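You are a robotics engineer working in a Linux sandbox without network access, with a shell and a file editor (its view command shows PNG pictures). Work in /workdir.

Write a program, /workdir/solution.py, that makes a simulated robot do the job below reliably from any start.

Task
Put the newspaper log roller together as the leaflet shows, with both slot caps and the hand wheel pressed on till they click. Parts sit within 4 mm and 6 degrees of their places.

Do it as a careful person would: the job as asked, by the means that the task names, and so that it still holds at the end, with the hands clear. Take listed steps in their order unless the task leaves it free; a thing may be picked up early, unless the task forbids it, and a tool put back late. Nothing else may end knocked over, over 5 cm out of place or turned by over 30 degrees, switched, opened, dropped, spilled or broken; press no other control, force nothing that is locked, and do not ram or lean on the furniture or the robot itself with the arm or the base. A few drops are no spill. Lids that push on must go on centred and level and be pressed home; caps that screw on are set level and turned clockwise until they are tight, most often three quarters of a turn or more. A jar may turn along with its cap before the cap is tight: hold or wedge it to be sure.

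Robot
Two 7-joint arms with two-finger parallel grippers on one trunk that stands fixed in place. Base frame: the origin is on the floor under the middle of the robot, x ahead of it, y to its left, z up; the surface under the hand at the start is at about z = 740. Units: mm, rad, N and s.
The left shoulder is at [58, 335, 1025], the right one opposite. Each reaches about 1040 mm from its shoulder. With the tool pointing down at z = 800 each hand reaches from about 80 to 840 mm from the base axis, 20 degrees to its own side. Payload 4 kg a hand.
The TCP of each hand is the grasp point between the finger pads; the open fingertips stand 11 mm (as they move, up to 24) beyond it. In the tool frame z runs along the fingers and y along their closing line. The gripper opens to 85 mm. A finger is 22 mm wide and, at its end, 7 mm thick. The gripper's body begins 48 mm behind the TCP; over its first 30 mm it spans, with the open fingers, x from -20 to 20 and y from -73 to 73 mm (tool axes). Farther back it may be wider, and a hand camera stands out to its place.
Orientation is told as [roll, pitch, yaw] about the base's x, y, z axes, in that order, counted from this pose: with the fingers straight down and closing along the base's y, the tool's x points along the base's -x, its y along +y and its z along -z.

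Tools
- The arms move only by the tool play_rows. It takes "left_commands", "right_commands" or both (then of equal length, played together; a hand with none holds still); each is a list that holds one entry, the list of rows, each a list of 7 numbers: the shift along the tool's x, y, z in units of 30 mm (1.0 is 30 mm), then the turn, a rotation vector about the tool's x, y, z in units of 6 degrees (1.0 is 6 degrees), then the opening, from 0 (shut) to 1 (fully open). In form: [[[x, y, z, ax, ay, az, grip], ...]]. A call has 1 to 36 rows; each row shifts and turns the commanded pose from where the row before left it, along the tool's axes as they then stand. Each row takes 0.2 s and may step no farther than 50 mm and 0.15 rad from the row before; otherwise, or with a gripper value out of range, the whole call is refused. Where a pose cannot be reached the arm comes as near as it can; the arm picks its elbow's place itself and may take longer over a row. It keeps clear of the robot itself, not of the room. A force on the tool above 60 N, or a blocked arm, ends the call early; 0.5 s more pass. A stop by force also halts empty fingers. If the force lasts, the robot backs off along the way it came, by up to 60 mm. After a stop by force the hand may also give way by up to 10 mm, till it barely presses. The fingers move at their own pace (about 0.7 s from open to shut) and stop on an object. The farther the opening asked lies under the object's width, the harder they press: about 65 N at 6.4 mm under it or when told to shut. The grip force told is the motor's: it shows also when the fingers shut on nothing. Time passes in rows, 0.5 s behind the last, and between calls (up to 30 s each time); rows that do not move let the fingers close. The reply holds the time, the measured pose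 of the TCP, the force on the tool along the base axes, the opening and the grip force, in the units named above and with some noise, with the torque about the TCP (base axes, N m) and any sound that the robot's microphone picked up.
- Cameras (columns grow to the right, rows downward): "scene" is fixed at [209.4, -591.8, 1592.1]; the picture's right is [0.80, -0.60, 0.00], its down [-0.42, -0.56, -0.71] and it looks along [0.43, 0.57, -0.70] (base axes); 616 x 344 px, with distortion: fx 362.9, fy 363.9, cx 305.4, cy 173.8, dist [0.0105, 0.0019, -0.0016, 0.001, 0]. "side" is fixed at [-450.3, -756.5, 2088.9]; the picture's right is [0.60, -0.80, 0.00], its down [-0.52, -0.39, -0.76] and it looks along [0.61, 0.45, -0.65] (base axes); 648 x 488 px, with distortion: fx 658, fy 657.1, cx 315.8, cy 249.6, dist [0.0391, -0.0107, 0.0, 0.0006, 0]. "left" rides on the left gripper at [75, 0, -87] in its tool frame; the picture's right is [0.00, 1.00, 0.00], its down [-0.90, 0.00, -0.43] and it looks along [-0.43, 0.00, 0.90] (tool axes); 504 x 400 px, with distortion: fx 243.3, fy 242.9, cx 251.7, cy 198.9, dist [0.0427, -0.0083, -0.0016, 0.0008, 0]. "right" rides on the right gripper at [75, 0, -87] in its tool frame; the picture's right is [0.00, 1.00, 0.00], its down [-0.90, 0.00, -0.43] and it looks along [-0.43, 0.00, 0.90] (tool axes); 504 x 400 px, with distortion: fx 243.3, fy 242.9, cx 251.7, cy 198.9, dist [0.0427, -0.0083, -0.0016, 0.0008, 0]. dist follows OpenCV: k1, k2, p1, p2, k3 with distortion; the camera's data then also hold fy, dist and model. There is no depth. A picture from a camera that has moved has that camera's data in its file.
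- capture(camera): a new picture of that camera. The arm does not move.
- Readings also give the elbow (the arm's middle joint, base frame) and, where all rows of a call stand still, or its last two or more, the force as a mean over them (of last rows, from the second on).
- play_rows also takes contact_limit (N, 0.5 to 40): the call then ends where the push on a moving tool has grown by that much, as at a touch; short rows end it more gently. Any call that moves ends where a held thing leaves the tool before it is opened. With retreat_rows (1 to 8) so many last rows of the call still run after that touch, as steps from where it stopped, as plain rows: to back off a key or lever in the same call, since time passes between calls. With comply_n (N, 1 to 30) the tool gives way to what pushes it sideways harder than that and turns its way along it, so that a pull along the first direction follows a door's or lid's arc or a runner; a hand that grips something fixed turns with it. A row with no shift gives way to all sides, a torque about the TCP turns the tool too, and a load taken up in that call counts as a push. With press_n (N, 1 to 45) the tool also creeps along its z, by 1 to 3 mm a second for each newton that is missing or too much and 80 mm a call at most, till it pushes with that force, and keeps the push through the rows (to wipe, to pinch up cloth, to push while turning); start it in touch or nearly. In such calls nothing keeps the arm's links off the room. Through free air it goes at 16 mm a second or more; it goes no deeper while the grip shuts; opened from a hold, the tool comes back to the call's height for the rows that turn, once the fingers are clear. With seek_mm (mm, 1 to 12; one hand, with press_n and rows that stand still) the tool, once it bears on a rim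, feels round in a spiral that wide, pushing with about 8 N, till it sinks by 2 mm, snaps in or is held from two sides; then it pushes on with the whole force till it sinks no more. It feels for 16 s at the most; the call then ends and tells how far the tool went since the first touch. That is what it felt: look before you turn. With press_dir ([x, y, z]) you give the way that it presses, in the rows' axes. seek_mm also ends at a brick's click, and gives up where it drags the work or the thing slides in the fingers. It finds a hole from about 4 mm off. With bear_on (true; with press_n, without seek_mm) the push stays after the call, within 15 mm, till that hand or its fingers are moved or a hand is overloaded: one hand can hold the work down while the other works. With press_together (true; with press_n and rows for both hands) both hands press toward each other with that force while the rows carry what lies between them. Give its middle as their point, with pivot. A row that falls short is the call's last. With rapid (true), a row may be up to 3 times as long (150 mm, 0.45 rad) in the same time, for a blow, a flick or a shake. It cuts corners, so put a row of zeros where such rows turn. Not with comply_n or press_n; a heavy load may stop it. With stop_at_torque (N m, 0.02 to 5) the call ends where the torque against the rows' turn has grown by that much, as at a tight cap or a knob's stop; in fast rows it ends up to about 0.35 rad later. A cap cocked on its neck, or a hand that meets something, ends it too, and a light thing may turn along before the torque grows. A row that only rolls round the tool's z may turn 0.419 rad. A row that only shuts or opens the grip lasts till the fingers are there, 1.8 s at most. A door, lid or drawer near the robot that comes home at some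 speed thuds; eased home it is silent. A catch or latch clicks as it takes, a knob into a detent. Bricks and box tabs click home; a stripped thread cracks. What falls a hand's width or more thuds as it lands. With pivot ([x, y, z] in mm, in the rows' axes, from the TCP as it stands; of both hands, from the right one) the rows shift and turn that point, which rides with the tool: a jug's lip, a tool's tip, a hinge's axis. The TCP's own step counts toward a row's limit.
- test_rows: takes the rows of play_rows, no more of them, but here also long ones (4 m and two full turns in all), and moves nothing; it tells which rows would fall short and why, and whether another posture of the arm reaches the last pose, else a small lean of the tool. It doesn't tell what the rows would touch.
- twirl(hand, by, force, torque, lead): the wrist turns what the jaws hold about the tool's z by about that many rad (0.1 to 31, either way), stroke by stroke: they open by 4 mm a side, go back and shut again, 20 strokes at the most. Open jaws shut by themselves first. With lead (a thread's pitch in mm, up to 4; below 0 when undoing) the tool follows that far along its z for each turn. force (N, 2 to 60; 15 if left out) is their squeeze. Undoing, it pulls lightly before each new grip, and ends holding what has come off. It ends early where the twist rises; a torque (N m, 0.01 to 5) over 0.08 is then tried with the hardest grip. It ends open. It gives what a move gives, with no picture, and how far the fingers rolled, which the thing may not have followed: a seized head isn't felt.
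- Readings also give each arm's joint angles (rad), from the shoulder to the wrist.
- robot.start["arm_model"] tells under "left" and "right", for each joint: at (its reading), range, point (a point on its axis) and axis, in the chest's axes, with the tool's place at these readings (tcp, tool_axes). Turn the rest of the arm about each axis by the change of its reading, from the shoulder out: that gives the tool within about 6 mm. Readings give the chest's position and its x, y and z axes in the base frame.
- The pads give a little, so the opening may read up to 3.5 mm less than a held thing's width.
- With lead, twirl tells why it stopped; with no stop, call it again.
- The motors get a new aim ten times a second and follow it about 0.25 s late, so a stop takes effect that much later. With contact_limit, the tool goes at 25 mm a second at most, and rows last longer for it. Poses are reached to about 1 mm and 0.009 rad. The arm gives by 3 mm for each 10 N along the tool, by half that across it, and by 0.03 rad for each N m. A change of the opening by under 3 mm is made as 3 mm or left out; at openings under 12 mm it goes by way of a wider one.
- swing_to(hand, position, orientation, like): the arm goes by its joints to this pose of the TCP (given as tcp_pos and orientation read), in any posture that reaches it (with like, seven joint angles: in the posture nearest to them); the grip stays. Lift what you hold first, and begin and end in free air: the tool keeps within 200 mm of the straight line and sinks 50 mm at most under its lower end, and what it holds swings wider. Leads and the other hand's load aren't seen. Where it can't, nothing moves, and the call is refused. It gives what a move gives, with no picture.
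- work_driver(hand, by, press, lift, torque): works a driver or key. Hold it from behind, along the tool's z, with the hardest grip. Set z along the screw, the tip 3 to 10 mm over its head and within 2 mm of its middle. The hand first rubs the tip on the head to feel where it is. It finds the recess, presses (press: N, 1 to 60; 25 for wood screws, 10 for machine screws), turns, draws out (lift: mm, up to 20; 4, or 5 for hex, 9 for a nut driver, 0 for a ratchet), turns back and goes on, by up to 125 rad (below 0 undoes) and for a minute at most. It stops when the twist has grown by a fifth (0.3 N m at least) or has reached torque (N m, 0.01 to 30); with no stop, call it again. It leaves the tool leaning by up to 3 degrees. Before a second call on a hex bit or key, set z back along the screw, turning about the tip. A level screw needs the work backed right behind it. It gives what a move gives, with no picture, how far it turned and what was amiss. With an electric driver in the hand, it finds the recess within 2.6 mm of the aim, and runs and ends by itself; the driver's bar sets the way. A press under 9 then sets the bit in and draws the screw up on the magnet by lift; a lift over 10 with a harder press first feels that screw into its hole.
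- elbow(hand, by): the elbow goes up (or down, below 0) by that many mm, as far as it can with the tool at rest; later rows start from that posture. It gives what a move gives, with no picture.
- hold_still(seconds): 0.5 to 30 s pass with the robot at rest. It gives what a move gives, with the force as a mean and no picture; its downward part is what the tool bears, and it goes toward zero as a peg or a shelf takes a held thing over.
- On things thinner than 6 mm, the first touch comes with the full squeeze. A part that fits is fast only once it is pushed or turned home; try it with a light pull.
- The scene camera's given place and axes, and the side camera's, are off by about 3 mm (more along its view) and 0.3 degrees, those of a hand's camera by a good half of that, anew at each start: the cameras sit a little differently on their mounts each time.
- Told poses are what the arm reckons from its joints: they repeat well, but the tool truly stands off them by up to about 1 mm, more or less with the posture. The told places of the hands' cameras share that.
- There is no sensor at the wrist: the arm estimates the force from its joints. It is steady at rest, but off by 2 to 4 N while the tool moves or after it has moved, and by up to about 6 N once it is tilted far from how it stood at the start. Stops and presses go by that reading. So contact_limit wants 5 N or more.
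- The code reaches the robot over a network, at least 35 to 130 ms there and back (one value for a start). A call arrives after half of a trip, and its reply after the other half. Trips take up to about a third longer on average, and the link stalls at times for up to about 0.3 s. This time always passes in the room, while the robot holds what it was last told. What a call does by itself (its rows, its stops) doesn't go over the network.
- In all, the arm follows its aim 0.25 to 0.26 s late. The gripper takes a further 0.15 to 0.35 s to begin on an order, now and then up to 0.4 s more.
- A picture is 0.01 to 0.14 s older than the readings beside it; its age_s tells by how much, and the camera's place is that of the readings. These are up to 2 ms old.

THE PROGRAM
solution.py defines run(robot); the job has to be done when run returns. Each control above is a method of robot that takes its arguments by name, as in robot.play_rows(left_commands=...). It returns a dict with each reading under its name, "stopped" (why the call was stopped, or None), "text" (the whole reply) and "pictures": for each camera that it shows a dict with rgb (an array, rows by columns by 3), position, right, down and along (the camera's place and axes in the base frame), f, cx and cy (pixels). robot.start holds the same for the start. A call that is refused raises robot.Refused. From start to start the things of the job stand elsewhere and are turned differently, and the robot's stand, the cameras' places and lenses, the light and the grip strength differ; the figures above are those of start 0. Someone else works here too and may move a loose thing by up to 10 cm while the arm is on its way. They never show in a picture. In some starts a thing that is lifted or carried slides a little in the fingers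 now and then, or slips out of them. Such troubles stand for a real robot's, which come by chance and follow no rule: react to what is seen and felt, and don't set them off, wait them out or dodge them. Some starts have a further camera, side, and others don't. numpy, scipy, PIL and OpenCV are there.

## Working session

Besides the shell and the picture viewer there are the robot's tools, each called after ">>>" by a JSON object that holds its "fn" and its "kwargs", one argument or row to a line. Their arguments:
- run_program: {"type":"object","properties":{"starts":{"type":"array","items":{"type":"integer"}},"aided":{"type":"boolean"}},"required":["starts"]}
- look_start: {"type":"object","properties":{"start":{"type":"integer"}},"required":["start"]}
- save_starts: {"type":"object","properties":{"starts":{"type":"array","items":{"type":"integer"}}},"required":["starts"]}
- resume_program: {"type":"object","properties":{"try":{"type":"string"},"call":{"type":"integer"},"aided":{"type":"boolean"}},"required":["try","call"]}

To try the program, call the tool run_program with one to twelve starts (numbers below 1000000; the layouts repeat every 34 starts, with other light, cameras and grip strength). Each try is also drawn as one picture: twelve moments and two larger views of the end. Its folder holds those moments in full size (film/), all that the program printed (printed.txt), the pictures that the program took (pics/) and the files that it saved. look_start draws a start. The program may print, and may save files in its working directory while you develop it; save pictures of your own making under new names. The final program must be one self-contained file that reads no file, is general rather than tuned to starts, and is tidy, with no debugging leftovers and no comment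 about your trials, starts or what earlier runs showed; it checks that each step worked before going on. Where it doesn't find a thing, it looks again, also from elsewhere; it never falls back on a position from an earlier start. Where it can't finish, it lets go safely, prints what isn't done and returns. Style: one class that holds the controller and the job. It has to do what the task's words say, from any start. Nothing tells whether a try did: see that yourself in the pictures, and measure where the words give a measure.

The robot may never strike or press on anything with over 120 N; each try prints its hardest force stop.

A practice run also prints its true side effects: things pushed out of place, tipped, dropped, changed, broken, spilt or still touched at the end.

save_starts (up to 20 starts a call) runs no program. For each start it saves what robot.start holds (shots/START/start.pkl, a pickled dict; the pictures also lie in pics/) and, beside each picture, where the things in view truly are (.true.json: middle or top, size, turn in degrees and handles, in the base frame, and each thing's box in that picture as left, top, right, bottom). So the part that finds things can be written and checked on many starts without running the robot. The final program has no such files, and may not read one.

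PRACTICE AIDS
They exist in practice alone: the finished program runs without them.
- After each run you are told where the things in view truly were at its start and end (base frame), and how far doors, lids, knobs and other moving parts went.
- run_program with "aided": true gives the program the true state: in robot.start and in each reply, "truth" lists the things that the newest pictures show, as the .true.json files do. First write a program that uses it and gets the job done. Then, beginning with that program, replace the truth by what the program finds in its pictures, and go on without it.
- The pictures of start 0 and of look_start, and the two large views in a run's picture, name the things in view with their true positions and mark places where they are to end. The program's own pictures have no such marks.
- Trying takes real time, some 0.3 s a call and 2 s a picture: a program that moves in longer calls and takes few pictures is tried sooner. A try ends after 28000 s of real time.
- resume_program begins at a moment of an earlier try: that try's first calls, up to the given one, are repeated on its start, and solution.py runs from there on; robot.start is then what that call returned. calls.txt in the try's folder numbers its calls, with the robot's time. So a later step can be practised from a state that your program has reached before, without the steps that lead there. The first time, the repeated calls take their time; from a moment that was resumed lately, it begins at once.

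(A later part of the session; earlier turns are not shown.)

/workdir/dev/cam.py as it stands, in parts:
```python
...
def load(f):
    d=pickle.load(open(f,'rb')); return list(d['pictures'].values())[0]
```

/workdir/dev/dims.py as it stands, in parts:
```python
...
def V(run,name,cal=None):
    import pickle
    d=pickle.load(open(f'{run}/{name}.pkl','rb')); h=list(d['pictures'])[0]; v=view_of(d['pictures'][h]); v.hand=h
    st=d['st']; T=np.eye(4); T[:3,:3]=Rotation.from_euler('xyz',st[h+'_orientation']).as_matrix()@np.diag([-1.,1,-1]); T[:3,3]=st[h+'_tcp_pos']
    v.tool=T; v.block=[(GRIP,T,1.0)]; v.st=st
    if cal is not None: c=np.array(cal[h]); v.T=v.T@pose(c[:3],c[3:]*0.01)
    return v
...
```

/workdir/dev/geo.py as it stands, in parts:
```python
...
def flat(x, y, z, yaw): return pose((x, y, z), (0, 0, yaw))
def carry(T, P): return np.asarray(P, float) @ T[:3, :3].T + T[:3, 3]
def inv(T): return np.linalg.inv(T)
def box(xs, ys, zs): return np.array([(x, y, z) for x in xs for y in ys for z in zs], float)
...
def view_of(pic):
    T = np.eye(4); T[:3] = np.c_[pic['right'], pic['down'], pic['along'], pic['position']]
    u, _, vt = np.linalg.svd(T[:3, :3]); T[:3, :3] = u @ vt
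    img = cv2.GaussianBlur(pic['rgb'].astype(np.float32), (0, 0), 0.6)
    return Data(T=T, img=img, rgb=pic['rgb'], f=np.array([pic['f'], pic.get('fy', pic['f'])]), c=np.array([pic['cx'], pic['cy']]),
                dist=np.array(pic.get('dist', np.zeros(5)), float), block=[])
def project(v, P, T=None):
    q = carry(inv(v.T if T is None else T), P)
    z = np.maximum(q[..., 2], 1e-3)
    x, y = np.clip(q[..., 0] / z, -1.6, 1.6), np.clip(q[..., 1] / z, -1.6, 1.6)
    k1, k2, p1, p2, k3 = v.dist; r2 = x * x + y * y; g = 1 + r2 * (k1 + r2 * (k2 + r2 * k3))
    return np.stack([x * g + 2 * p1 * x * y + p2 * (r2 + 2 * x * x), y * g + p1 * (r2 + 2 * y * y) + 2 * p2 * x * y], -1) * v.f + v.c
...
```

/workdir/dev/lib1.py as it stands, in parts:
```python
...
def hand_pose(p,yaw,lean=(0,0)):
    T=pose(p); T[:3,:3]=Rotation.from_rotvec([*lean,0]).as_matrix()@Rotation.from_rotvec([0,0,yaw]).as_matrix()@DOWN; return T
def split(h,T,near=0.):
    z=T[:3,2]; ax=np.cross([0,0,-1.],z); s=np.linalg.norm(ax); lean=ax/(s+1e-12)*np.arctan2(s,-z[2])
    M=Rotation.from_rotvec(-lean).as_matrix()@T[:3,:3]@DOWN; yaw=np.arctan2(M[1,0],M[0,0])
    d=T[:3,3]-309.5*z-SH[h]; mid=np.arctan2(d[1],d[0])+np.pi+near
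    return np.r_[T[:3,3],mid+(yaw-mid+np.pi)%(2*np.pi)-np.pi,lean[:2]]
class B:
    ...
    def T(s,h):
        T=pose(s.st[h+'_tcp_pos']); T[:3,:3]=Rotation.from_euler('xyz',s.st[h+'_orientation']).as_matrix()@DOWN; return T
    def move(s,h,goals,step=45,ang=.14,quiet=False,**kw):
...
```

View /workdir/view/a.png

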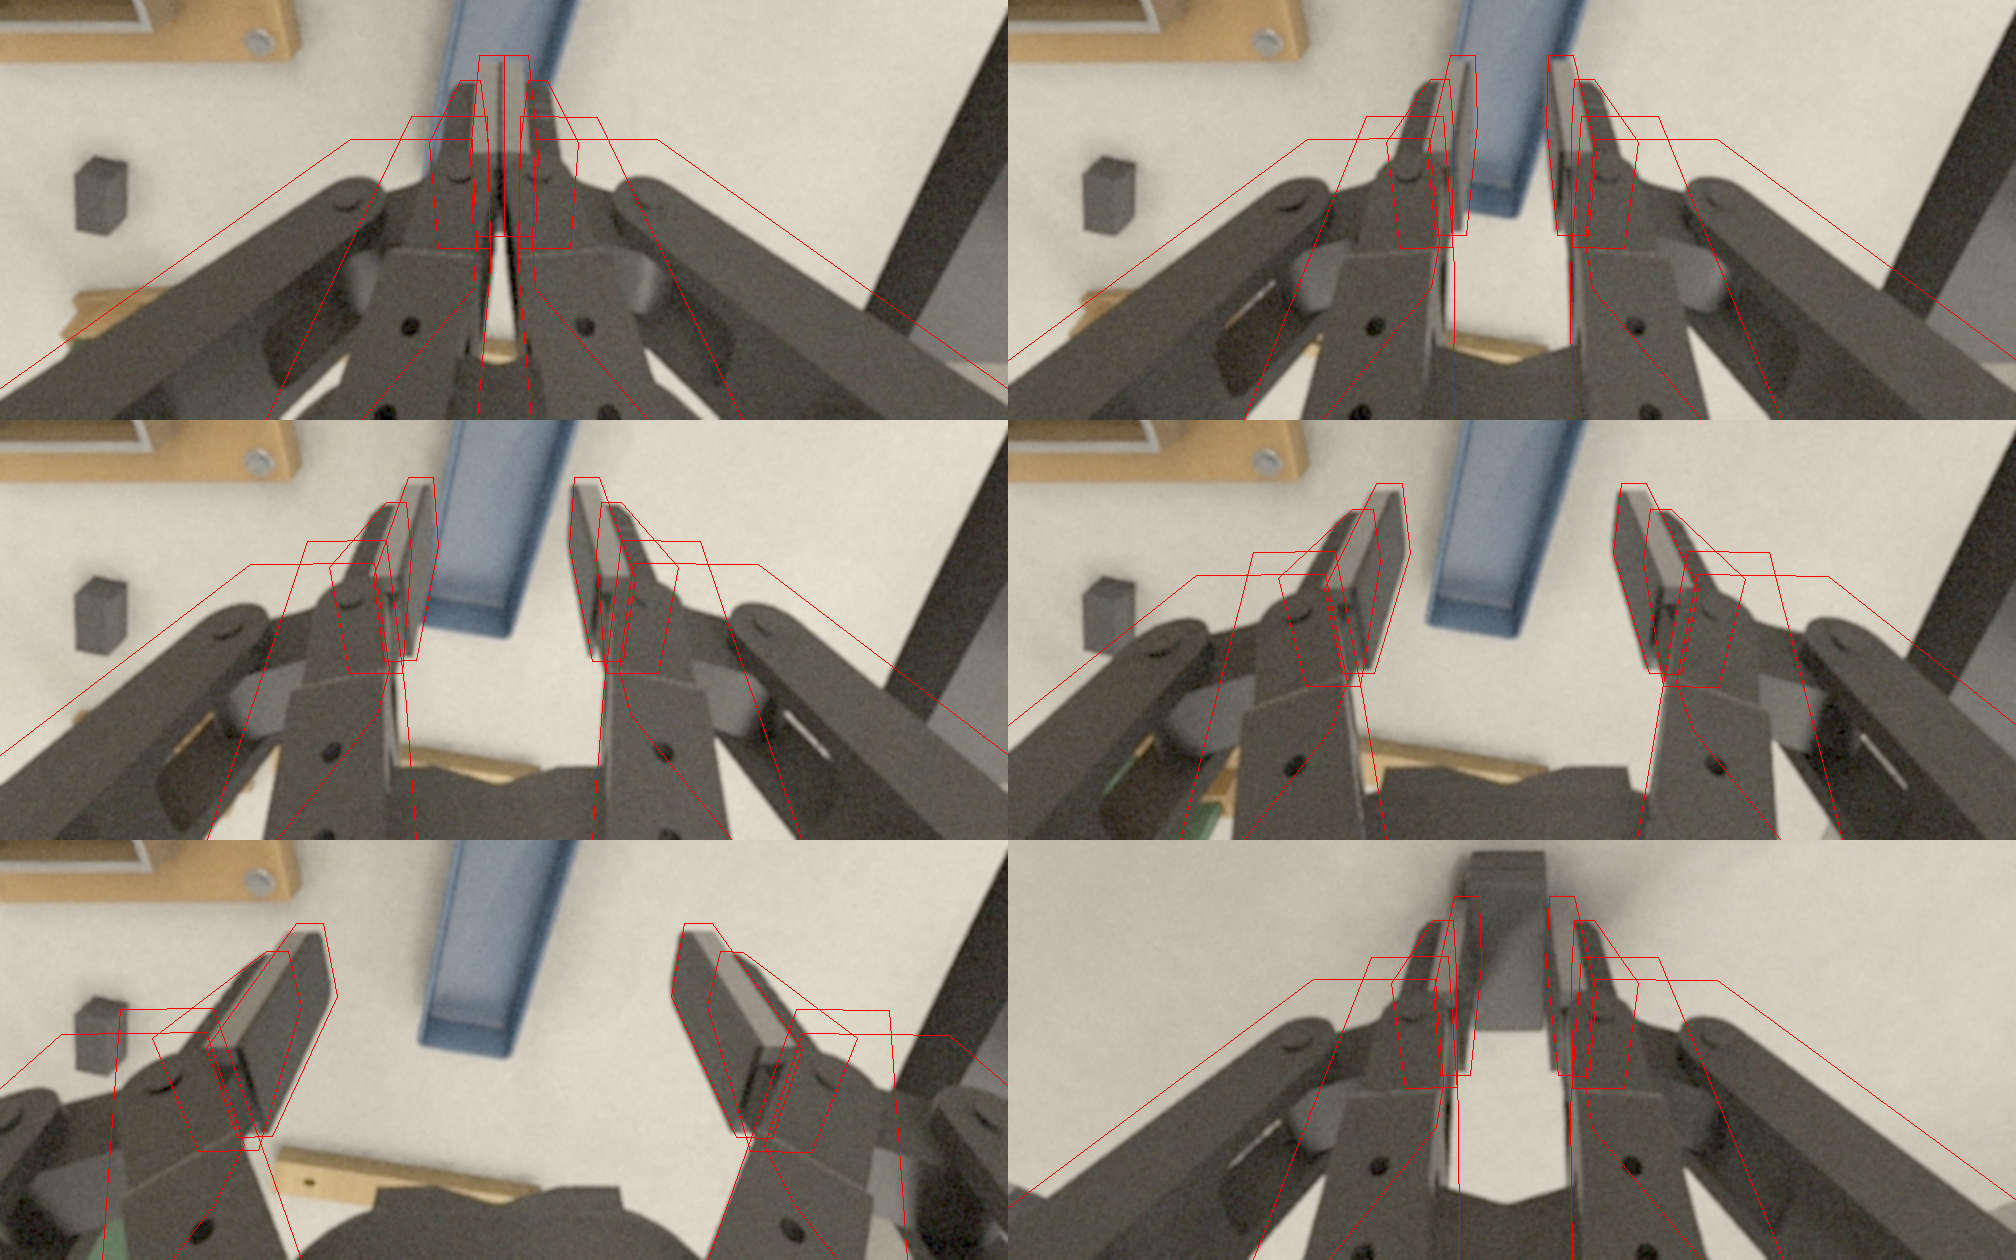

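```bash
cd /workdir; cat > dev/u2.py <<'E'
import sys; sys.path.insert(0,'dev')
from dims import *
import pickle
def reach(w): return 11+53.9*(np.sqrt(1-((w/2-5.1)/57)**2)-0.755)
def gripper(w):
    tip,half=reach(w),w/2
    s=[np.vstack([box((-20,20),(-20,20),(-53,)),box((-38,38),(-34,34),(-70,-160))])]
    for g in (1,-1):
        s+=[box((-11,11),(g*half,g*(half+6.5)),(tip-37.5,tip)),
            np.vstack([box((-7,7),(g*(half+6),g*(half+10)),(tip-7,)),box((-13,13),(g*(half+2),g*(half+13)),(tip-40,tip-50))]),
            np.vstack([box((-13,13),(g*(half+2),g*(half+13)),(tip-50,)),box((-20,20),(g*5,g*22),(-80,))]),
            np.vstack([box((-13,13),(g*(half+10),g*(half+30)),(tip-45,tip-52)),box((-13,13),(g*25,g*(60+w/7)),(-62-w/5,-90))])]
    return s
ims=[]
for n in 'g_own0 g_own19 g_own36 g_own55 g_own85 cap_held'.split():
    v=V('runs/007_start30',n); v.block=[]; w=v.st[v.hand+'_grip_width']
    im=np.clip(cv2.resize(v.rgb[...,::-1],None,fx=2,fy=2,interpolation=cv2.INTER_CUBIC)*1.0,0,255); im=(255*(im/255)**.55).astype(np.uint8)
    for s in gripper(w):
        uv=project(v,carry(v.tool,s))*2+.5; cv2.polylines(im,[cv2.convexHull(uv.astype(np.int32))],True,(0,0,255),1)
    ims.append(im[380:])
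cv2.imwrite('view/a.png',np.vstack([np.hstack(ims[i:i+2]) for i in (0,2,4)]))
# mean start picture, to see the pads' mean outline
acc=[];Ts=[]
for s in range(34):
    d=pickle.load(open(f'shots/{s}/start.pkl','rb'))
    for h in('left','right'):
        v=view_of(d['pictures'][h]); T=np.eye(4); T[:3,:3]=Rotation.from_euler('xyz',d[h+'_orientation']).as_matrix()@np.diag([-1.,1,-1]); T[:3,3]=d[h+'_tcp_pos']
        M=inv(T)@v.T; Ts.append(np.r_[M[:3,3],M[:3,2],v.f,v.c,v.dist,d[h+'_grip_width']])
np.set_printoptions(suppress=True,precision=4,linewidth=200); print(np.mean(Ts,0)); print(np.std(Ts,0))
im=cv2.resize(v.rgb[220:320,130:380,::-1],None,fx=7,fy=7,interpolation=cv2.INTER_CUBIC); im=(255*(im/255)**.55).astype(np.uint8); cv2.imwrite('view/b.png',im)
E
python3 dev/u2.py
```

```text
[ 75.0811   0.0616 -87.016   -0.4303  -0.0001   0.9027 243.3    242.9    251.7    198.9      0.0427  -0.0083  -0.0016   0.0008   0.      85.1853]
[0.5729 0.5228 0.5137 0.001  0.0008 0.0005 0.     0.     0.     0.     0.     0.     0.     0.     0.     0.0845]
```

View /workdir/view/a.png

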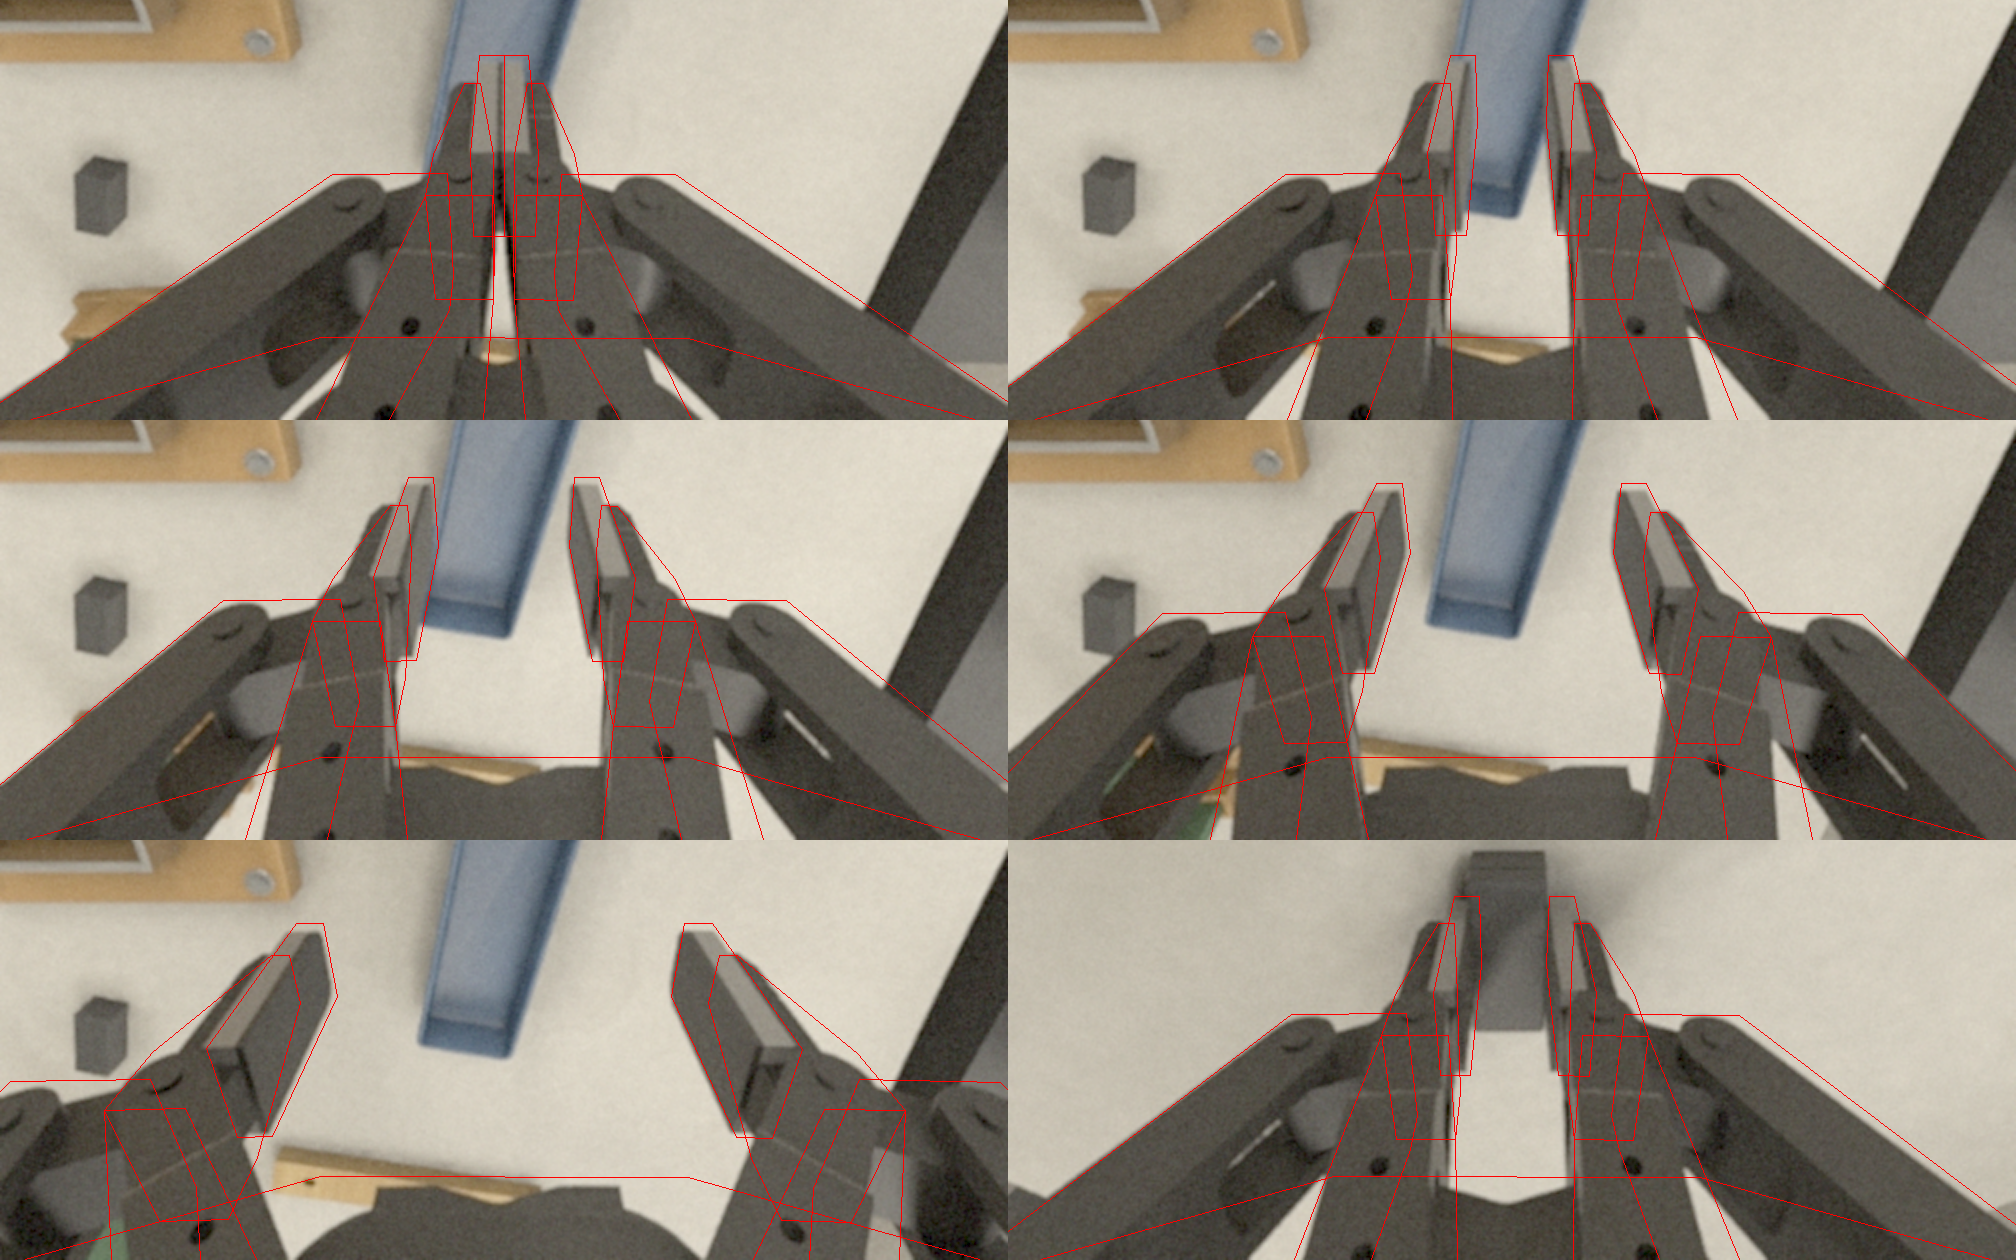

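View /workdir/view/b.png

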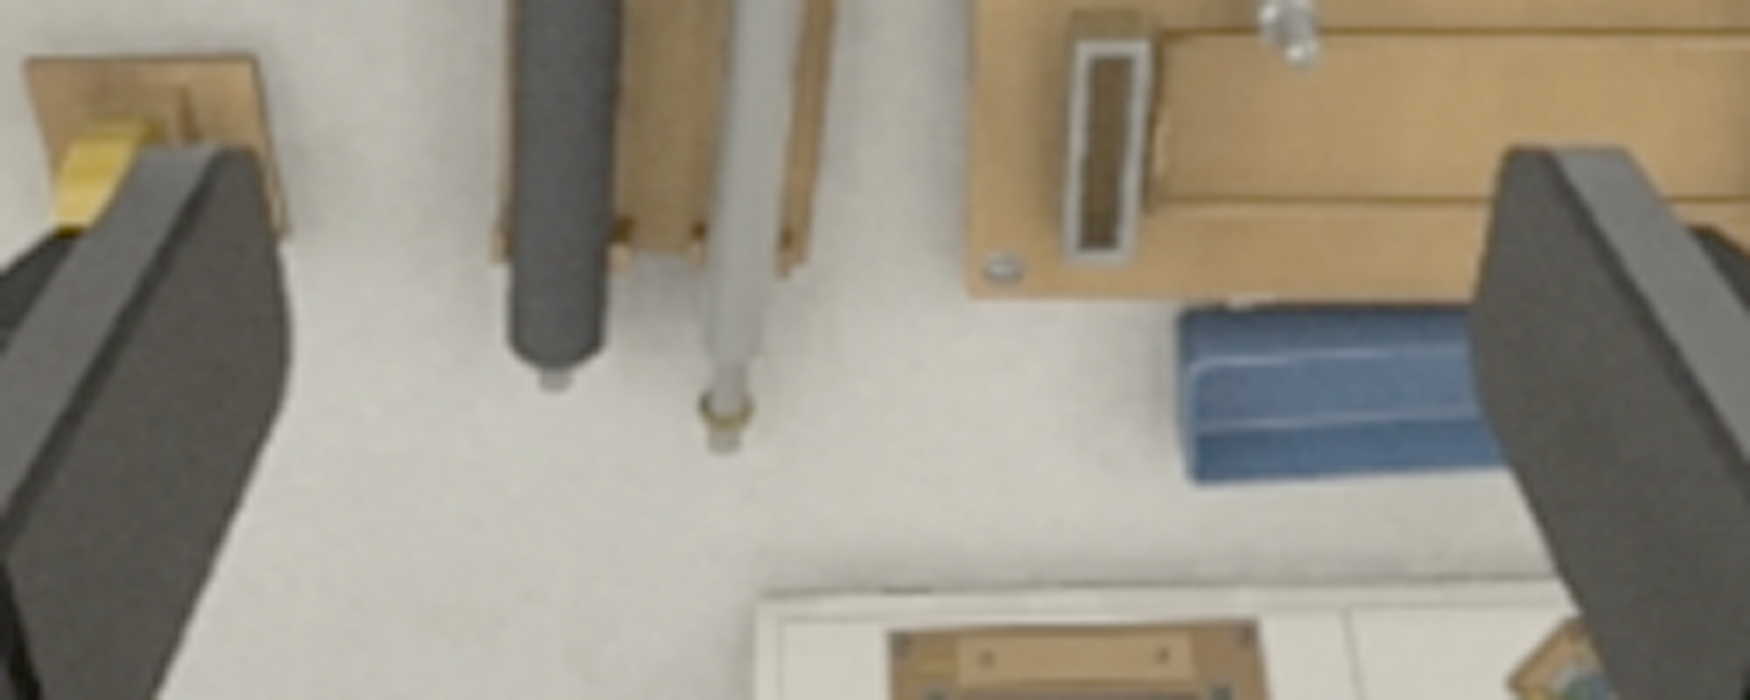

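```bash
cd /workdir; cat > dev/tail.py <<'E'


# ---- development recorder (not part of the final program)
import pickle as _pickle, time as _time
class _Recorder:
    def __init__(s, robot):
        s._r = robot; s.start = robot.start; s.Refused = robot.Refused; s.log = [('start', {}, robot.start)]
    def __getattr__(s, name):
        def call(**kw):
            r = getattr(s._r, name)(**kw); s.log.append((name, kw, r)); return r
        return call
_run = run
def run(robot):
    rec = _Recorder(robot); t0 = _time.process_time()
    try: _run(rec)
    finally:
        _pickle.dump(rec.log, open('log.pkl', 'wb')); print('cpu', round(_time.process_time() - t0, 1), 'calls', len(rec.log), 'pictures', sum(n == 'capture' for n, _, _ in rec.log))
E
cat > dev/e5.py <<'E'
def run(robot):
    b=B(robot); rad=np.radians
    def spot(x,y,z,yaw,tilt):
        T=flat(0,0,0,rad(yaw))@hand_pose((0,0,0),0,(0,rad(tilt)))
        T[:3,3]=np.array([x,y,z])-T[:3,:3]@[75,0,-87]; return T
    b.move('left',hand_pose([330,480,1060],rad(200)))
    for p in [(500,-250,1130,180,12),(760,-300,1130,180,12),(700,0,1130,180,12)]:
        b.move('right',spot(*p)); robot.capture(camera='right')
    b.move('right',hand_pose([330,-480,1060],rad(160)))
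    for p in [(480,430,1130,180,12),(760,430,1130,180,12),(760,160,1130,180,12),(480,110,1130,180,12)]:
        b.move('left',spot(*p)); robot.capture(camera='left')
E
cat dev/geo.py dev/lib1.py dev/e5.py dev/tail.py > solution.py; python3 - <<'E'
exec(open('/workdir/solution.py').read())
rad=np.radians
T=flat(0,0,0,rad(180))@hand_pose((0,0,0),0,(0,rad(12))); print(T.round(2))
E
```

```text
[[ 0.98 -0.    0.21  0.  ]
 [-0.   -1.   -0.    0.  ]
 [ 0.21  0.   -0.98  0.  ]
 [ 0.    0.    0.    1.  ]]
```

>>> {"fn": "run_program", "kwargs": {
  "starts": [0,5],
  "aided": true
}}

```text
start 0: the program ran to its end; ended at 29 s after 16 calls; force stops 0; side effects: none; picture: runs/009_start0/film.png
truly, at the start (base frame, mm): side cheek middle [817.0, 378.0, 808.0], turned -101.0 degrees; side cheek middle [807.0, 327.0, 808.0], turned -101.0 degrees; water trough middle [556.0, 241.0, 754.0], turned -3.0 degrees; feed board middle [442.0, 436.0, 746.0], turned -74.0 degrees; winding spindle middle [538.0, -191.0, 759.0], turned -101.0 degrees; pressure roller middle [514.0, -244.0, 764.0], turned -101.0 degrees; slot cap middle [689.0, 221.0, 748.0], turned 75.0 degrees; slot cap middle [429.0, 72.0, 748.0], turned -61.0 degrees; hand wheel middle [735.0, -398.0, 772.0], turned -11.0 degrees; shaft rest middle [520.0, -216.0, 752.0], turned -101.0 degrees; cheek holder middle [812.0, 352.0, 753.0], turned -101.0 degrees
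truly, at the end (base frame, mm): side cheek middle [817.0, 378.0, 808.0], turned -101.0 degrees; side cheek middle [807.0, 327.0, 808.0], turned -101.0 degrees; water trough middle [556.0, 241.0, 754.0], turned -3.0 degrees; feed board middle [442.0, 436.0, 746.0], turned -74.0 degrees; winding spindle middle [538.0, -191.0, 759.0], turned -101.0 degrees; pressure roller middle [514.0, -244.0, 764.0], turned -101.0 degrees; slot cap middle [689.0, 221.0, 748.0], turned 75.0 degrees; slot cap middle [429.0, 72.0, 748.0], turned -61.0 degrees; hand wheel middle [735.0, -398.0, 772.0], turned -11.0 degrees; shaft rest middle [520.0, -216.0, 752.0], turned -101.0 degrees
move left [ 330.  480. 1060.] err [-0.2  0.2  0.7] [-0.   0.2  0. ] F [-0.2, -1.3, 1.1] q [-0.6   0.01 -0.09  1.81  0.    1.32  0.16]
move right [ 445. -250. 1029.] err [-0.8  0.  -0.6] [-0.2 -0.1  0.1] F [0.3, -0.2, -0.4] q [ 0.25  0.09  0.01  1.85  0.06  1.01 -0.27]
move right [ 705. -300. 1029.] err [ 0.6 -0.3  0.6] [0.1 0.  0.1] F [-0.2, 0.7, -0.8] q [ 0.08  0.69  0.06  0.94 -0.03  1.3  -0.03]
move right [ 645.    0. 1029.] err [-0.7 -0.4 -1.4] [-0.   0.1  0.1] F [0.1, -0.3, -1.0] q [ 0.6   0.79  0.09  0.73  0.05  1.44 -0.54]
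move right [ 330. -480. 1060.] err [2.2 1.6 1. ] [ 0.1 -0.2 -0.3] F [2.0, 0.8, -0.3] q [-0.11  0.01  0.41  1.81 -0.    1.33  0.18]
move left [ 425.  430. 1029.] err [ 0.3  0.5 -0.2] [-0.2 -0.1  0.2] F [-1.9, -1.2, 0.9] q [-0.5   0.06 -0.18  1.87 -0.07  1.01  0.35]
move left [ 705.  430. 1029.] err [ 0.  -1.5 -0.3] [ 0.2 -0.1 -0.4] F [-1.8, -1.5, 0.2] q [-0.25  0.72 -0.19  0.88  0.1   1.34  0.1 ]
move left [ 705.  160. 1029.] err [-0.8  0.2 -1.2] [-0.2  0.2  0.2] F [-1.5, -0.4, 0.5] q [ 0.23  0.76 -0.14  0.81  0.16  1.38 -0.34]
move left [ 425.  110. 1029.] err [ 0.2 -0.1  0.5] [ 0.3  0.1 -0.2] F [-2.7, -0.1, 0.0] q [ 0.44  0.2  -0.24  1.73  0.2   1.07 -0.75]
cpu 0.1 calls 17 pictures 7

start 5: the program ran to its end; ended at 28 s after 16 calls; force stops 0; side effects: none; picture: runs/009_start5/film.png
truly, at the start (base frame, mm): side cheek middle [666.0, 366.0, 808.0], turned -118.0 degrees; side cheek middle [642.0, 320.0, 808.0], turned -118.0 degrees; water trough middle [824.0, 113.0, 754.0], turned 95.0 degrees; feed board middle [543.0, 519.0, 746.0], turned -74.0 degrees; winding spindle middle [683.0, -166.0, 759.0], turned -104.0 degrees; pressure roller middle [656.0, -217.0, 764.0], turned -104.0 degrees; slot cap middle [775.0, 278.0, 748.0], turned 91.0 degrees; slot cap middle [482.0, 157.0, 748.0], turned -40.0 degrees; hand wheel middle [619.0, -325.0, 772.0], turned -24.0 degrees; shaft rest middle [663.0, -190.0, 752.0], turned -104.0 degrees; wheel rest middle [616.0, -331.0, 749.0], turned -114.0 degrees; cheek holder middle [654.0, 343.0, 753.0], turned -118.0 degrees
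truly, at the end (base frame, mm): side cheek middle [666.0, 366.0, 808.0], turned -118.0 degrees; side cheek middle [642.0, 320.0, 808.0], turned -118.0 degrees; water trough middle [824.0, 113.0, 754.0], turned 95.0 degrees; feed board middle [543.0, 519.0, 746.0], turned -74.0 degrees; winding spindle middle [683.0, -166.0, 759.0], turned -104.0 degrees; pressure roller middle [656.0, -217.0, 764.0], turned -104.0 degrees; slot cap middle [775.0, 278.0, 748.0], turned 91.0 degrees; slot cap middle [482.0, 157.0, 748.0], turned -40.0 degrees; hand wheel middle [619.0, -325.0, 772.0], turned -24.0 degrees; cheek holder middle [654.0, 343.0, 753.0], turned -118.0 degrees; wheel rest middle [616.0, -331.0, 749.0], turned -114.0 degrees
move left [ 330.  480. 1060.] err [-0.5  0.6 -0.5] [ 0.1 -0.1 -0.1] F [0.2, -1.9, 1.2] q [-0.58  0.01 -0.08  1.8   0.    1.33  0.16]
move right [ 445. -250. 1029.] err [-0.2 -0.3  0.1] [ 0.   0.2 -0.1] F [-0.4, 1.2, -0.5] q [ 0.09  0.09 -0.17  1.85  0.08  1.   -0.29]
move right [ 705. -300. 1029.] err [-0.3  1.1  0.3] [-0.2 -0.1  0.3] F [-0.4, -0.1, 1.4] q [ 0.01  0.69 -0.09  0.94  0.08  1.31 -0.09]
move right [ 645.    0. 1029.] err [-0.7 -0.5 -0.5] [ 0.  -0.1 -0. ] F [0.4, 0.3, -0.8] q [ 0.55  0.8  -0.05  0.72  0.15  1.45 -0.58]
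move right [ 330. -480. 1060.] err [1.  1.1 1.2] [ 0.3  0.2 -0.3] F [-0.7, -0.3, -0.3] q [-0.24  0.    0.28  1.82 -0.01  1.32  0.18]
move left [ 425.  430. 1029.] err [-0.2  0.6 -0.2] [-0.2  0.1 -0.1] F [-1.7, 0.6, 0.7] q [-0.48  0.06 -0.17  1.88 -0.07  1.    0.35]
move left [ 705.  430. 1029.] err [-0.1  0.   0.1] [ 0.3  0.1 -0. ] F [0.7, -2.8, -0.9] q [-0.25  0.72 -0.18  0.9   0.1   1.32  0.1 ]
move left [ 705.  160. 1029.] err [-0.5  0.1 -1.6] [ 0.1  0.2 -0.1] F [-1.2, -0.1, -0.4] q [ 0.24  0.76 -0.13  0.81  0.16  1.38 -0.34]
move left [ 425.  110. 1029.] err [ 0.2 -1.5 -0.8] [-0.3 -0.   0. ] F [-0.2, -1.2, -1.2] q [ 0.43  0.19 -0.23  1.73  0.19  1.06 -0.73]
cpu 0.1 calls 17 pictures 7
```

```bash
cd /workdir; ls runs/009_start0 runs/009_start0/pics; cat > dev/logs.py <<'E'
import pickle, numpy as np, cv2, sys
def log(run): return pickle.load(open(f'{run}/log.pkl','rb'))
def shots(run):
    out=[]; st=None
    for i,(n,kw,r) in enumerate(log(run)):
        if 't' in r: st=r
        if n=='capture': out.append((i,kw['camera'],r['pictures'][kw['camera']],st,r.get('truth')))
    return out
def sheet(run,idx=None,out='view/a.png',cols=4,s=1.0,gamma=.8):
    S=shots(run); ims=[]
    for k,(i,h,p,st,_) in enumerate(S):
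        if idx is not None and k not in idx: continue
        im=cv2.resize(p['rgb'][...,::-1],None,fx=s,fy=s,interpolation=cv2.INTER_CUBIC); im=(255*(im/255)**gamma).astype(np.uint8)
        cv2.putText(im,f'{k} (call {i}) {h} t={st["t"]}',(5,15),0,.5,(0,0,255),1); ims.append(im)
    while len(ims)%cols: ims.append(ims[0]*0)
    cv2.imwrite(out,np.vstack([np.hstack(ims[i:i+cols]) for i in range(0,len(ims),cols)]))
if __name__=='__main__':
    a=sys.argv; idx=eval(a[2]) if len(a)>2 else None
    sheet(a[1],idx,cols=int(a[3]) if len(a)>3 else 4,s=float(a[4]) if len(a)>4 else 1)
E
python3 dev/logs.py runs/009_start5; python3 -c "
import sys; sys.path.insert(0,'dev')
from logs import *
print(shots('runs/009_start5')[1][4])"
```

```text
runs/009_start0:
calls.txt
film
film.png
log.pkl
pics
printed.txt
solution.py

runs/009_start0/pics:
000_left.json
000_left.png
000_right.json
000_right.png
000_scene.json
000_scene.png
000_side.json
000_side.png
005_right.json
005_right.png
007_right.json
007_right.png
009_right.json
009_right.png
013_left.json
013_left.png
015_left.json
015_left.png
018_left.json
018_left.png
020_left.json
020_left.png
[{'name': 'side cheek', 'centre': [666.0, 366.0, 808.0], 'size': [12.0, 70.0, 120.0], 'yaw': -118.0, 'tilt': 0, 'foot_top_z': [748.0, 868.0]}, {'name': 'side cheek', 'centre': [642.0, 320.0, 808.0], 'size': [12.0, 70.0, 120.0], 'yaw': -118.0, 'tilt': 0, 'foot_top_z': [748.0, 868.0]}, {'name': 'water trough', 'centre': [824.0, 113.0, 754.0], 'size': [181.0, 55.0, 28.0], 'yaw': 95.0, 'tilt': 0, 'foot_top_z': [740.0, 768.0]}, {'name': 'feed board', 'centre': [543.0, 519.0, 746.0], 'size': [190.0, 36.0, 12.0], 'yaw': -74.0, 'tilt': 0, 'foot_top_z': [740.0, 752.0]}, {'name': 'winding spindle', 'centre': [683.0, -166.0, 759.0], 'size': [22.0, 22.0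, 270.0], 'yaw': -104.0, 'tilt': 90, 'foot_top_z': [746.0, 772.0]}, {'name': 'pressure roller', 'centre': [656.0, -217.0, 764.0], 'size': [32.0, 32.0, 244.0], 'yaw': -104.0, 'tilt': 90, 'foot_top_z': [745.0, 782.0]}, {'name': 'slot cap', 'centre': [775.0, 278.0, 748.0], 'size': [19.0, 47.0, 16.0], 'yaw': 91.0, 'tilt': 0, 'foot_top_z': [740.0, 756.0]}, {'name': 'slot cap', 'centre': [482.0, 157.0, 748.0], 'size': [19.0, 47.0, 16.0], 'yaw': -40.0, 'tilt': 0, 'foot_top_z': [740.0, 756.0]}, {'name': 'hand wheel', 'centre': [619.0, -325.0, 772.0], 'size': [53.0, 53.0, 32.0], 'yaw': -24.0, 'tilt': 90, 'foot_top_z': [743.0, 802.0]}, {'name': 'wheel rest', 'centre': [616.0, -331.0, 749.0], 'size': [70.0, 70.0, 18.0], 'yaw': -114.0, 'tilt': 0, 'foot_top_z': [740.0, 758.0]}, {'name': 'shaft rest', 'centre': [663.0, -190.0, 752.0], 'size': [100.0, 160.0, 25.0], 'yaw': -104.0, 'tilt': 0, 'foot_top_z': [740.0, 765.0]}]
```

View /workdir/view/a.png

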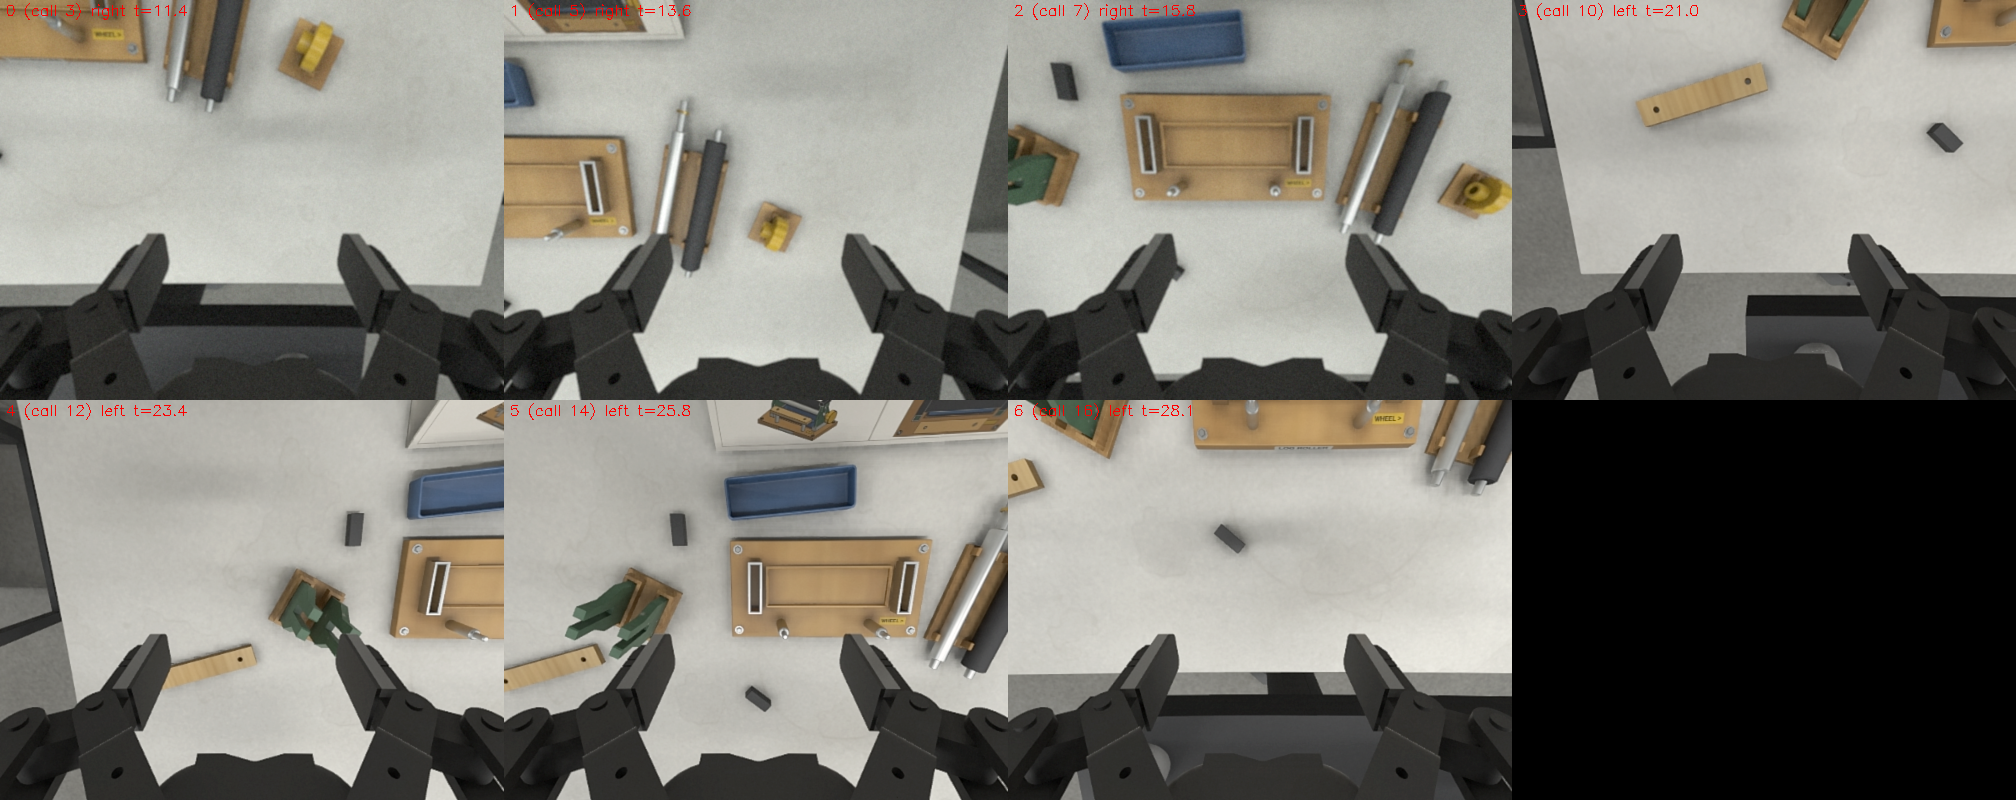

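```bash
cd /workdir; cat > dev/e5.py <<'E'
def run(robot):
    b=B(robot); rad=np.radians
    def spot(x,y,z,yaw,tilt):
        T=flat(0,0,0,rad(yaw))@hand_pose((0,0,0),0,(0,rad(tilt)))
        T[:3,3]=np.array([x,y,z])-T[:3,:3]@[75,0,-87]; return T
    b.move('left',hand_pose([330,480,1060],rad(200)),quiet=True)
    for p in [(600,-280,1150,180,12),(770,-300,1150,180,15),(690,-60,1180,180,40),(650,0,1150,180,12),(650,-20,1040,250,12)]:
        b.move('right',spot(*p),quiet=True); robot.capture(camera='right')
    b.move('right',hand_pose([330,-480,1060],rad(160)),quiet=True)
    for p in [(560,430,1150,180,12),(770,430,1150,180,18),(740,170,1150,180,28),(570,110,1150,180,12),(650,100,1040,110,12)]:
        b.move('left',spot(*p),quiet=True); robot.capture(camera='left')
E
cat dev/geo.py dev/lib1.py dev/e5.py dev/tail.py > solution.py
```

```text
(no output)
```

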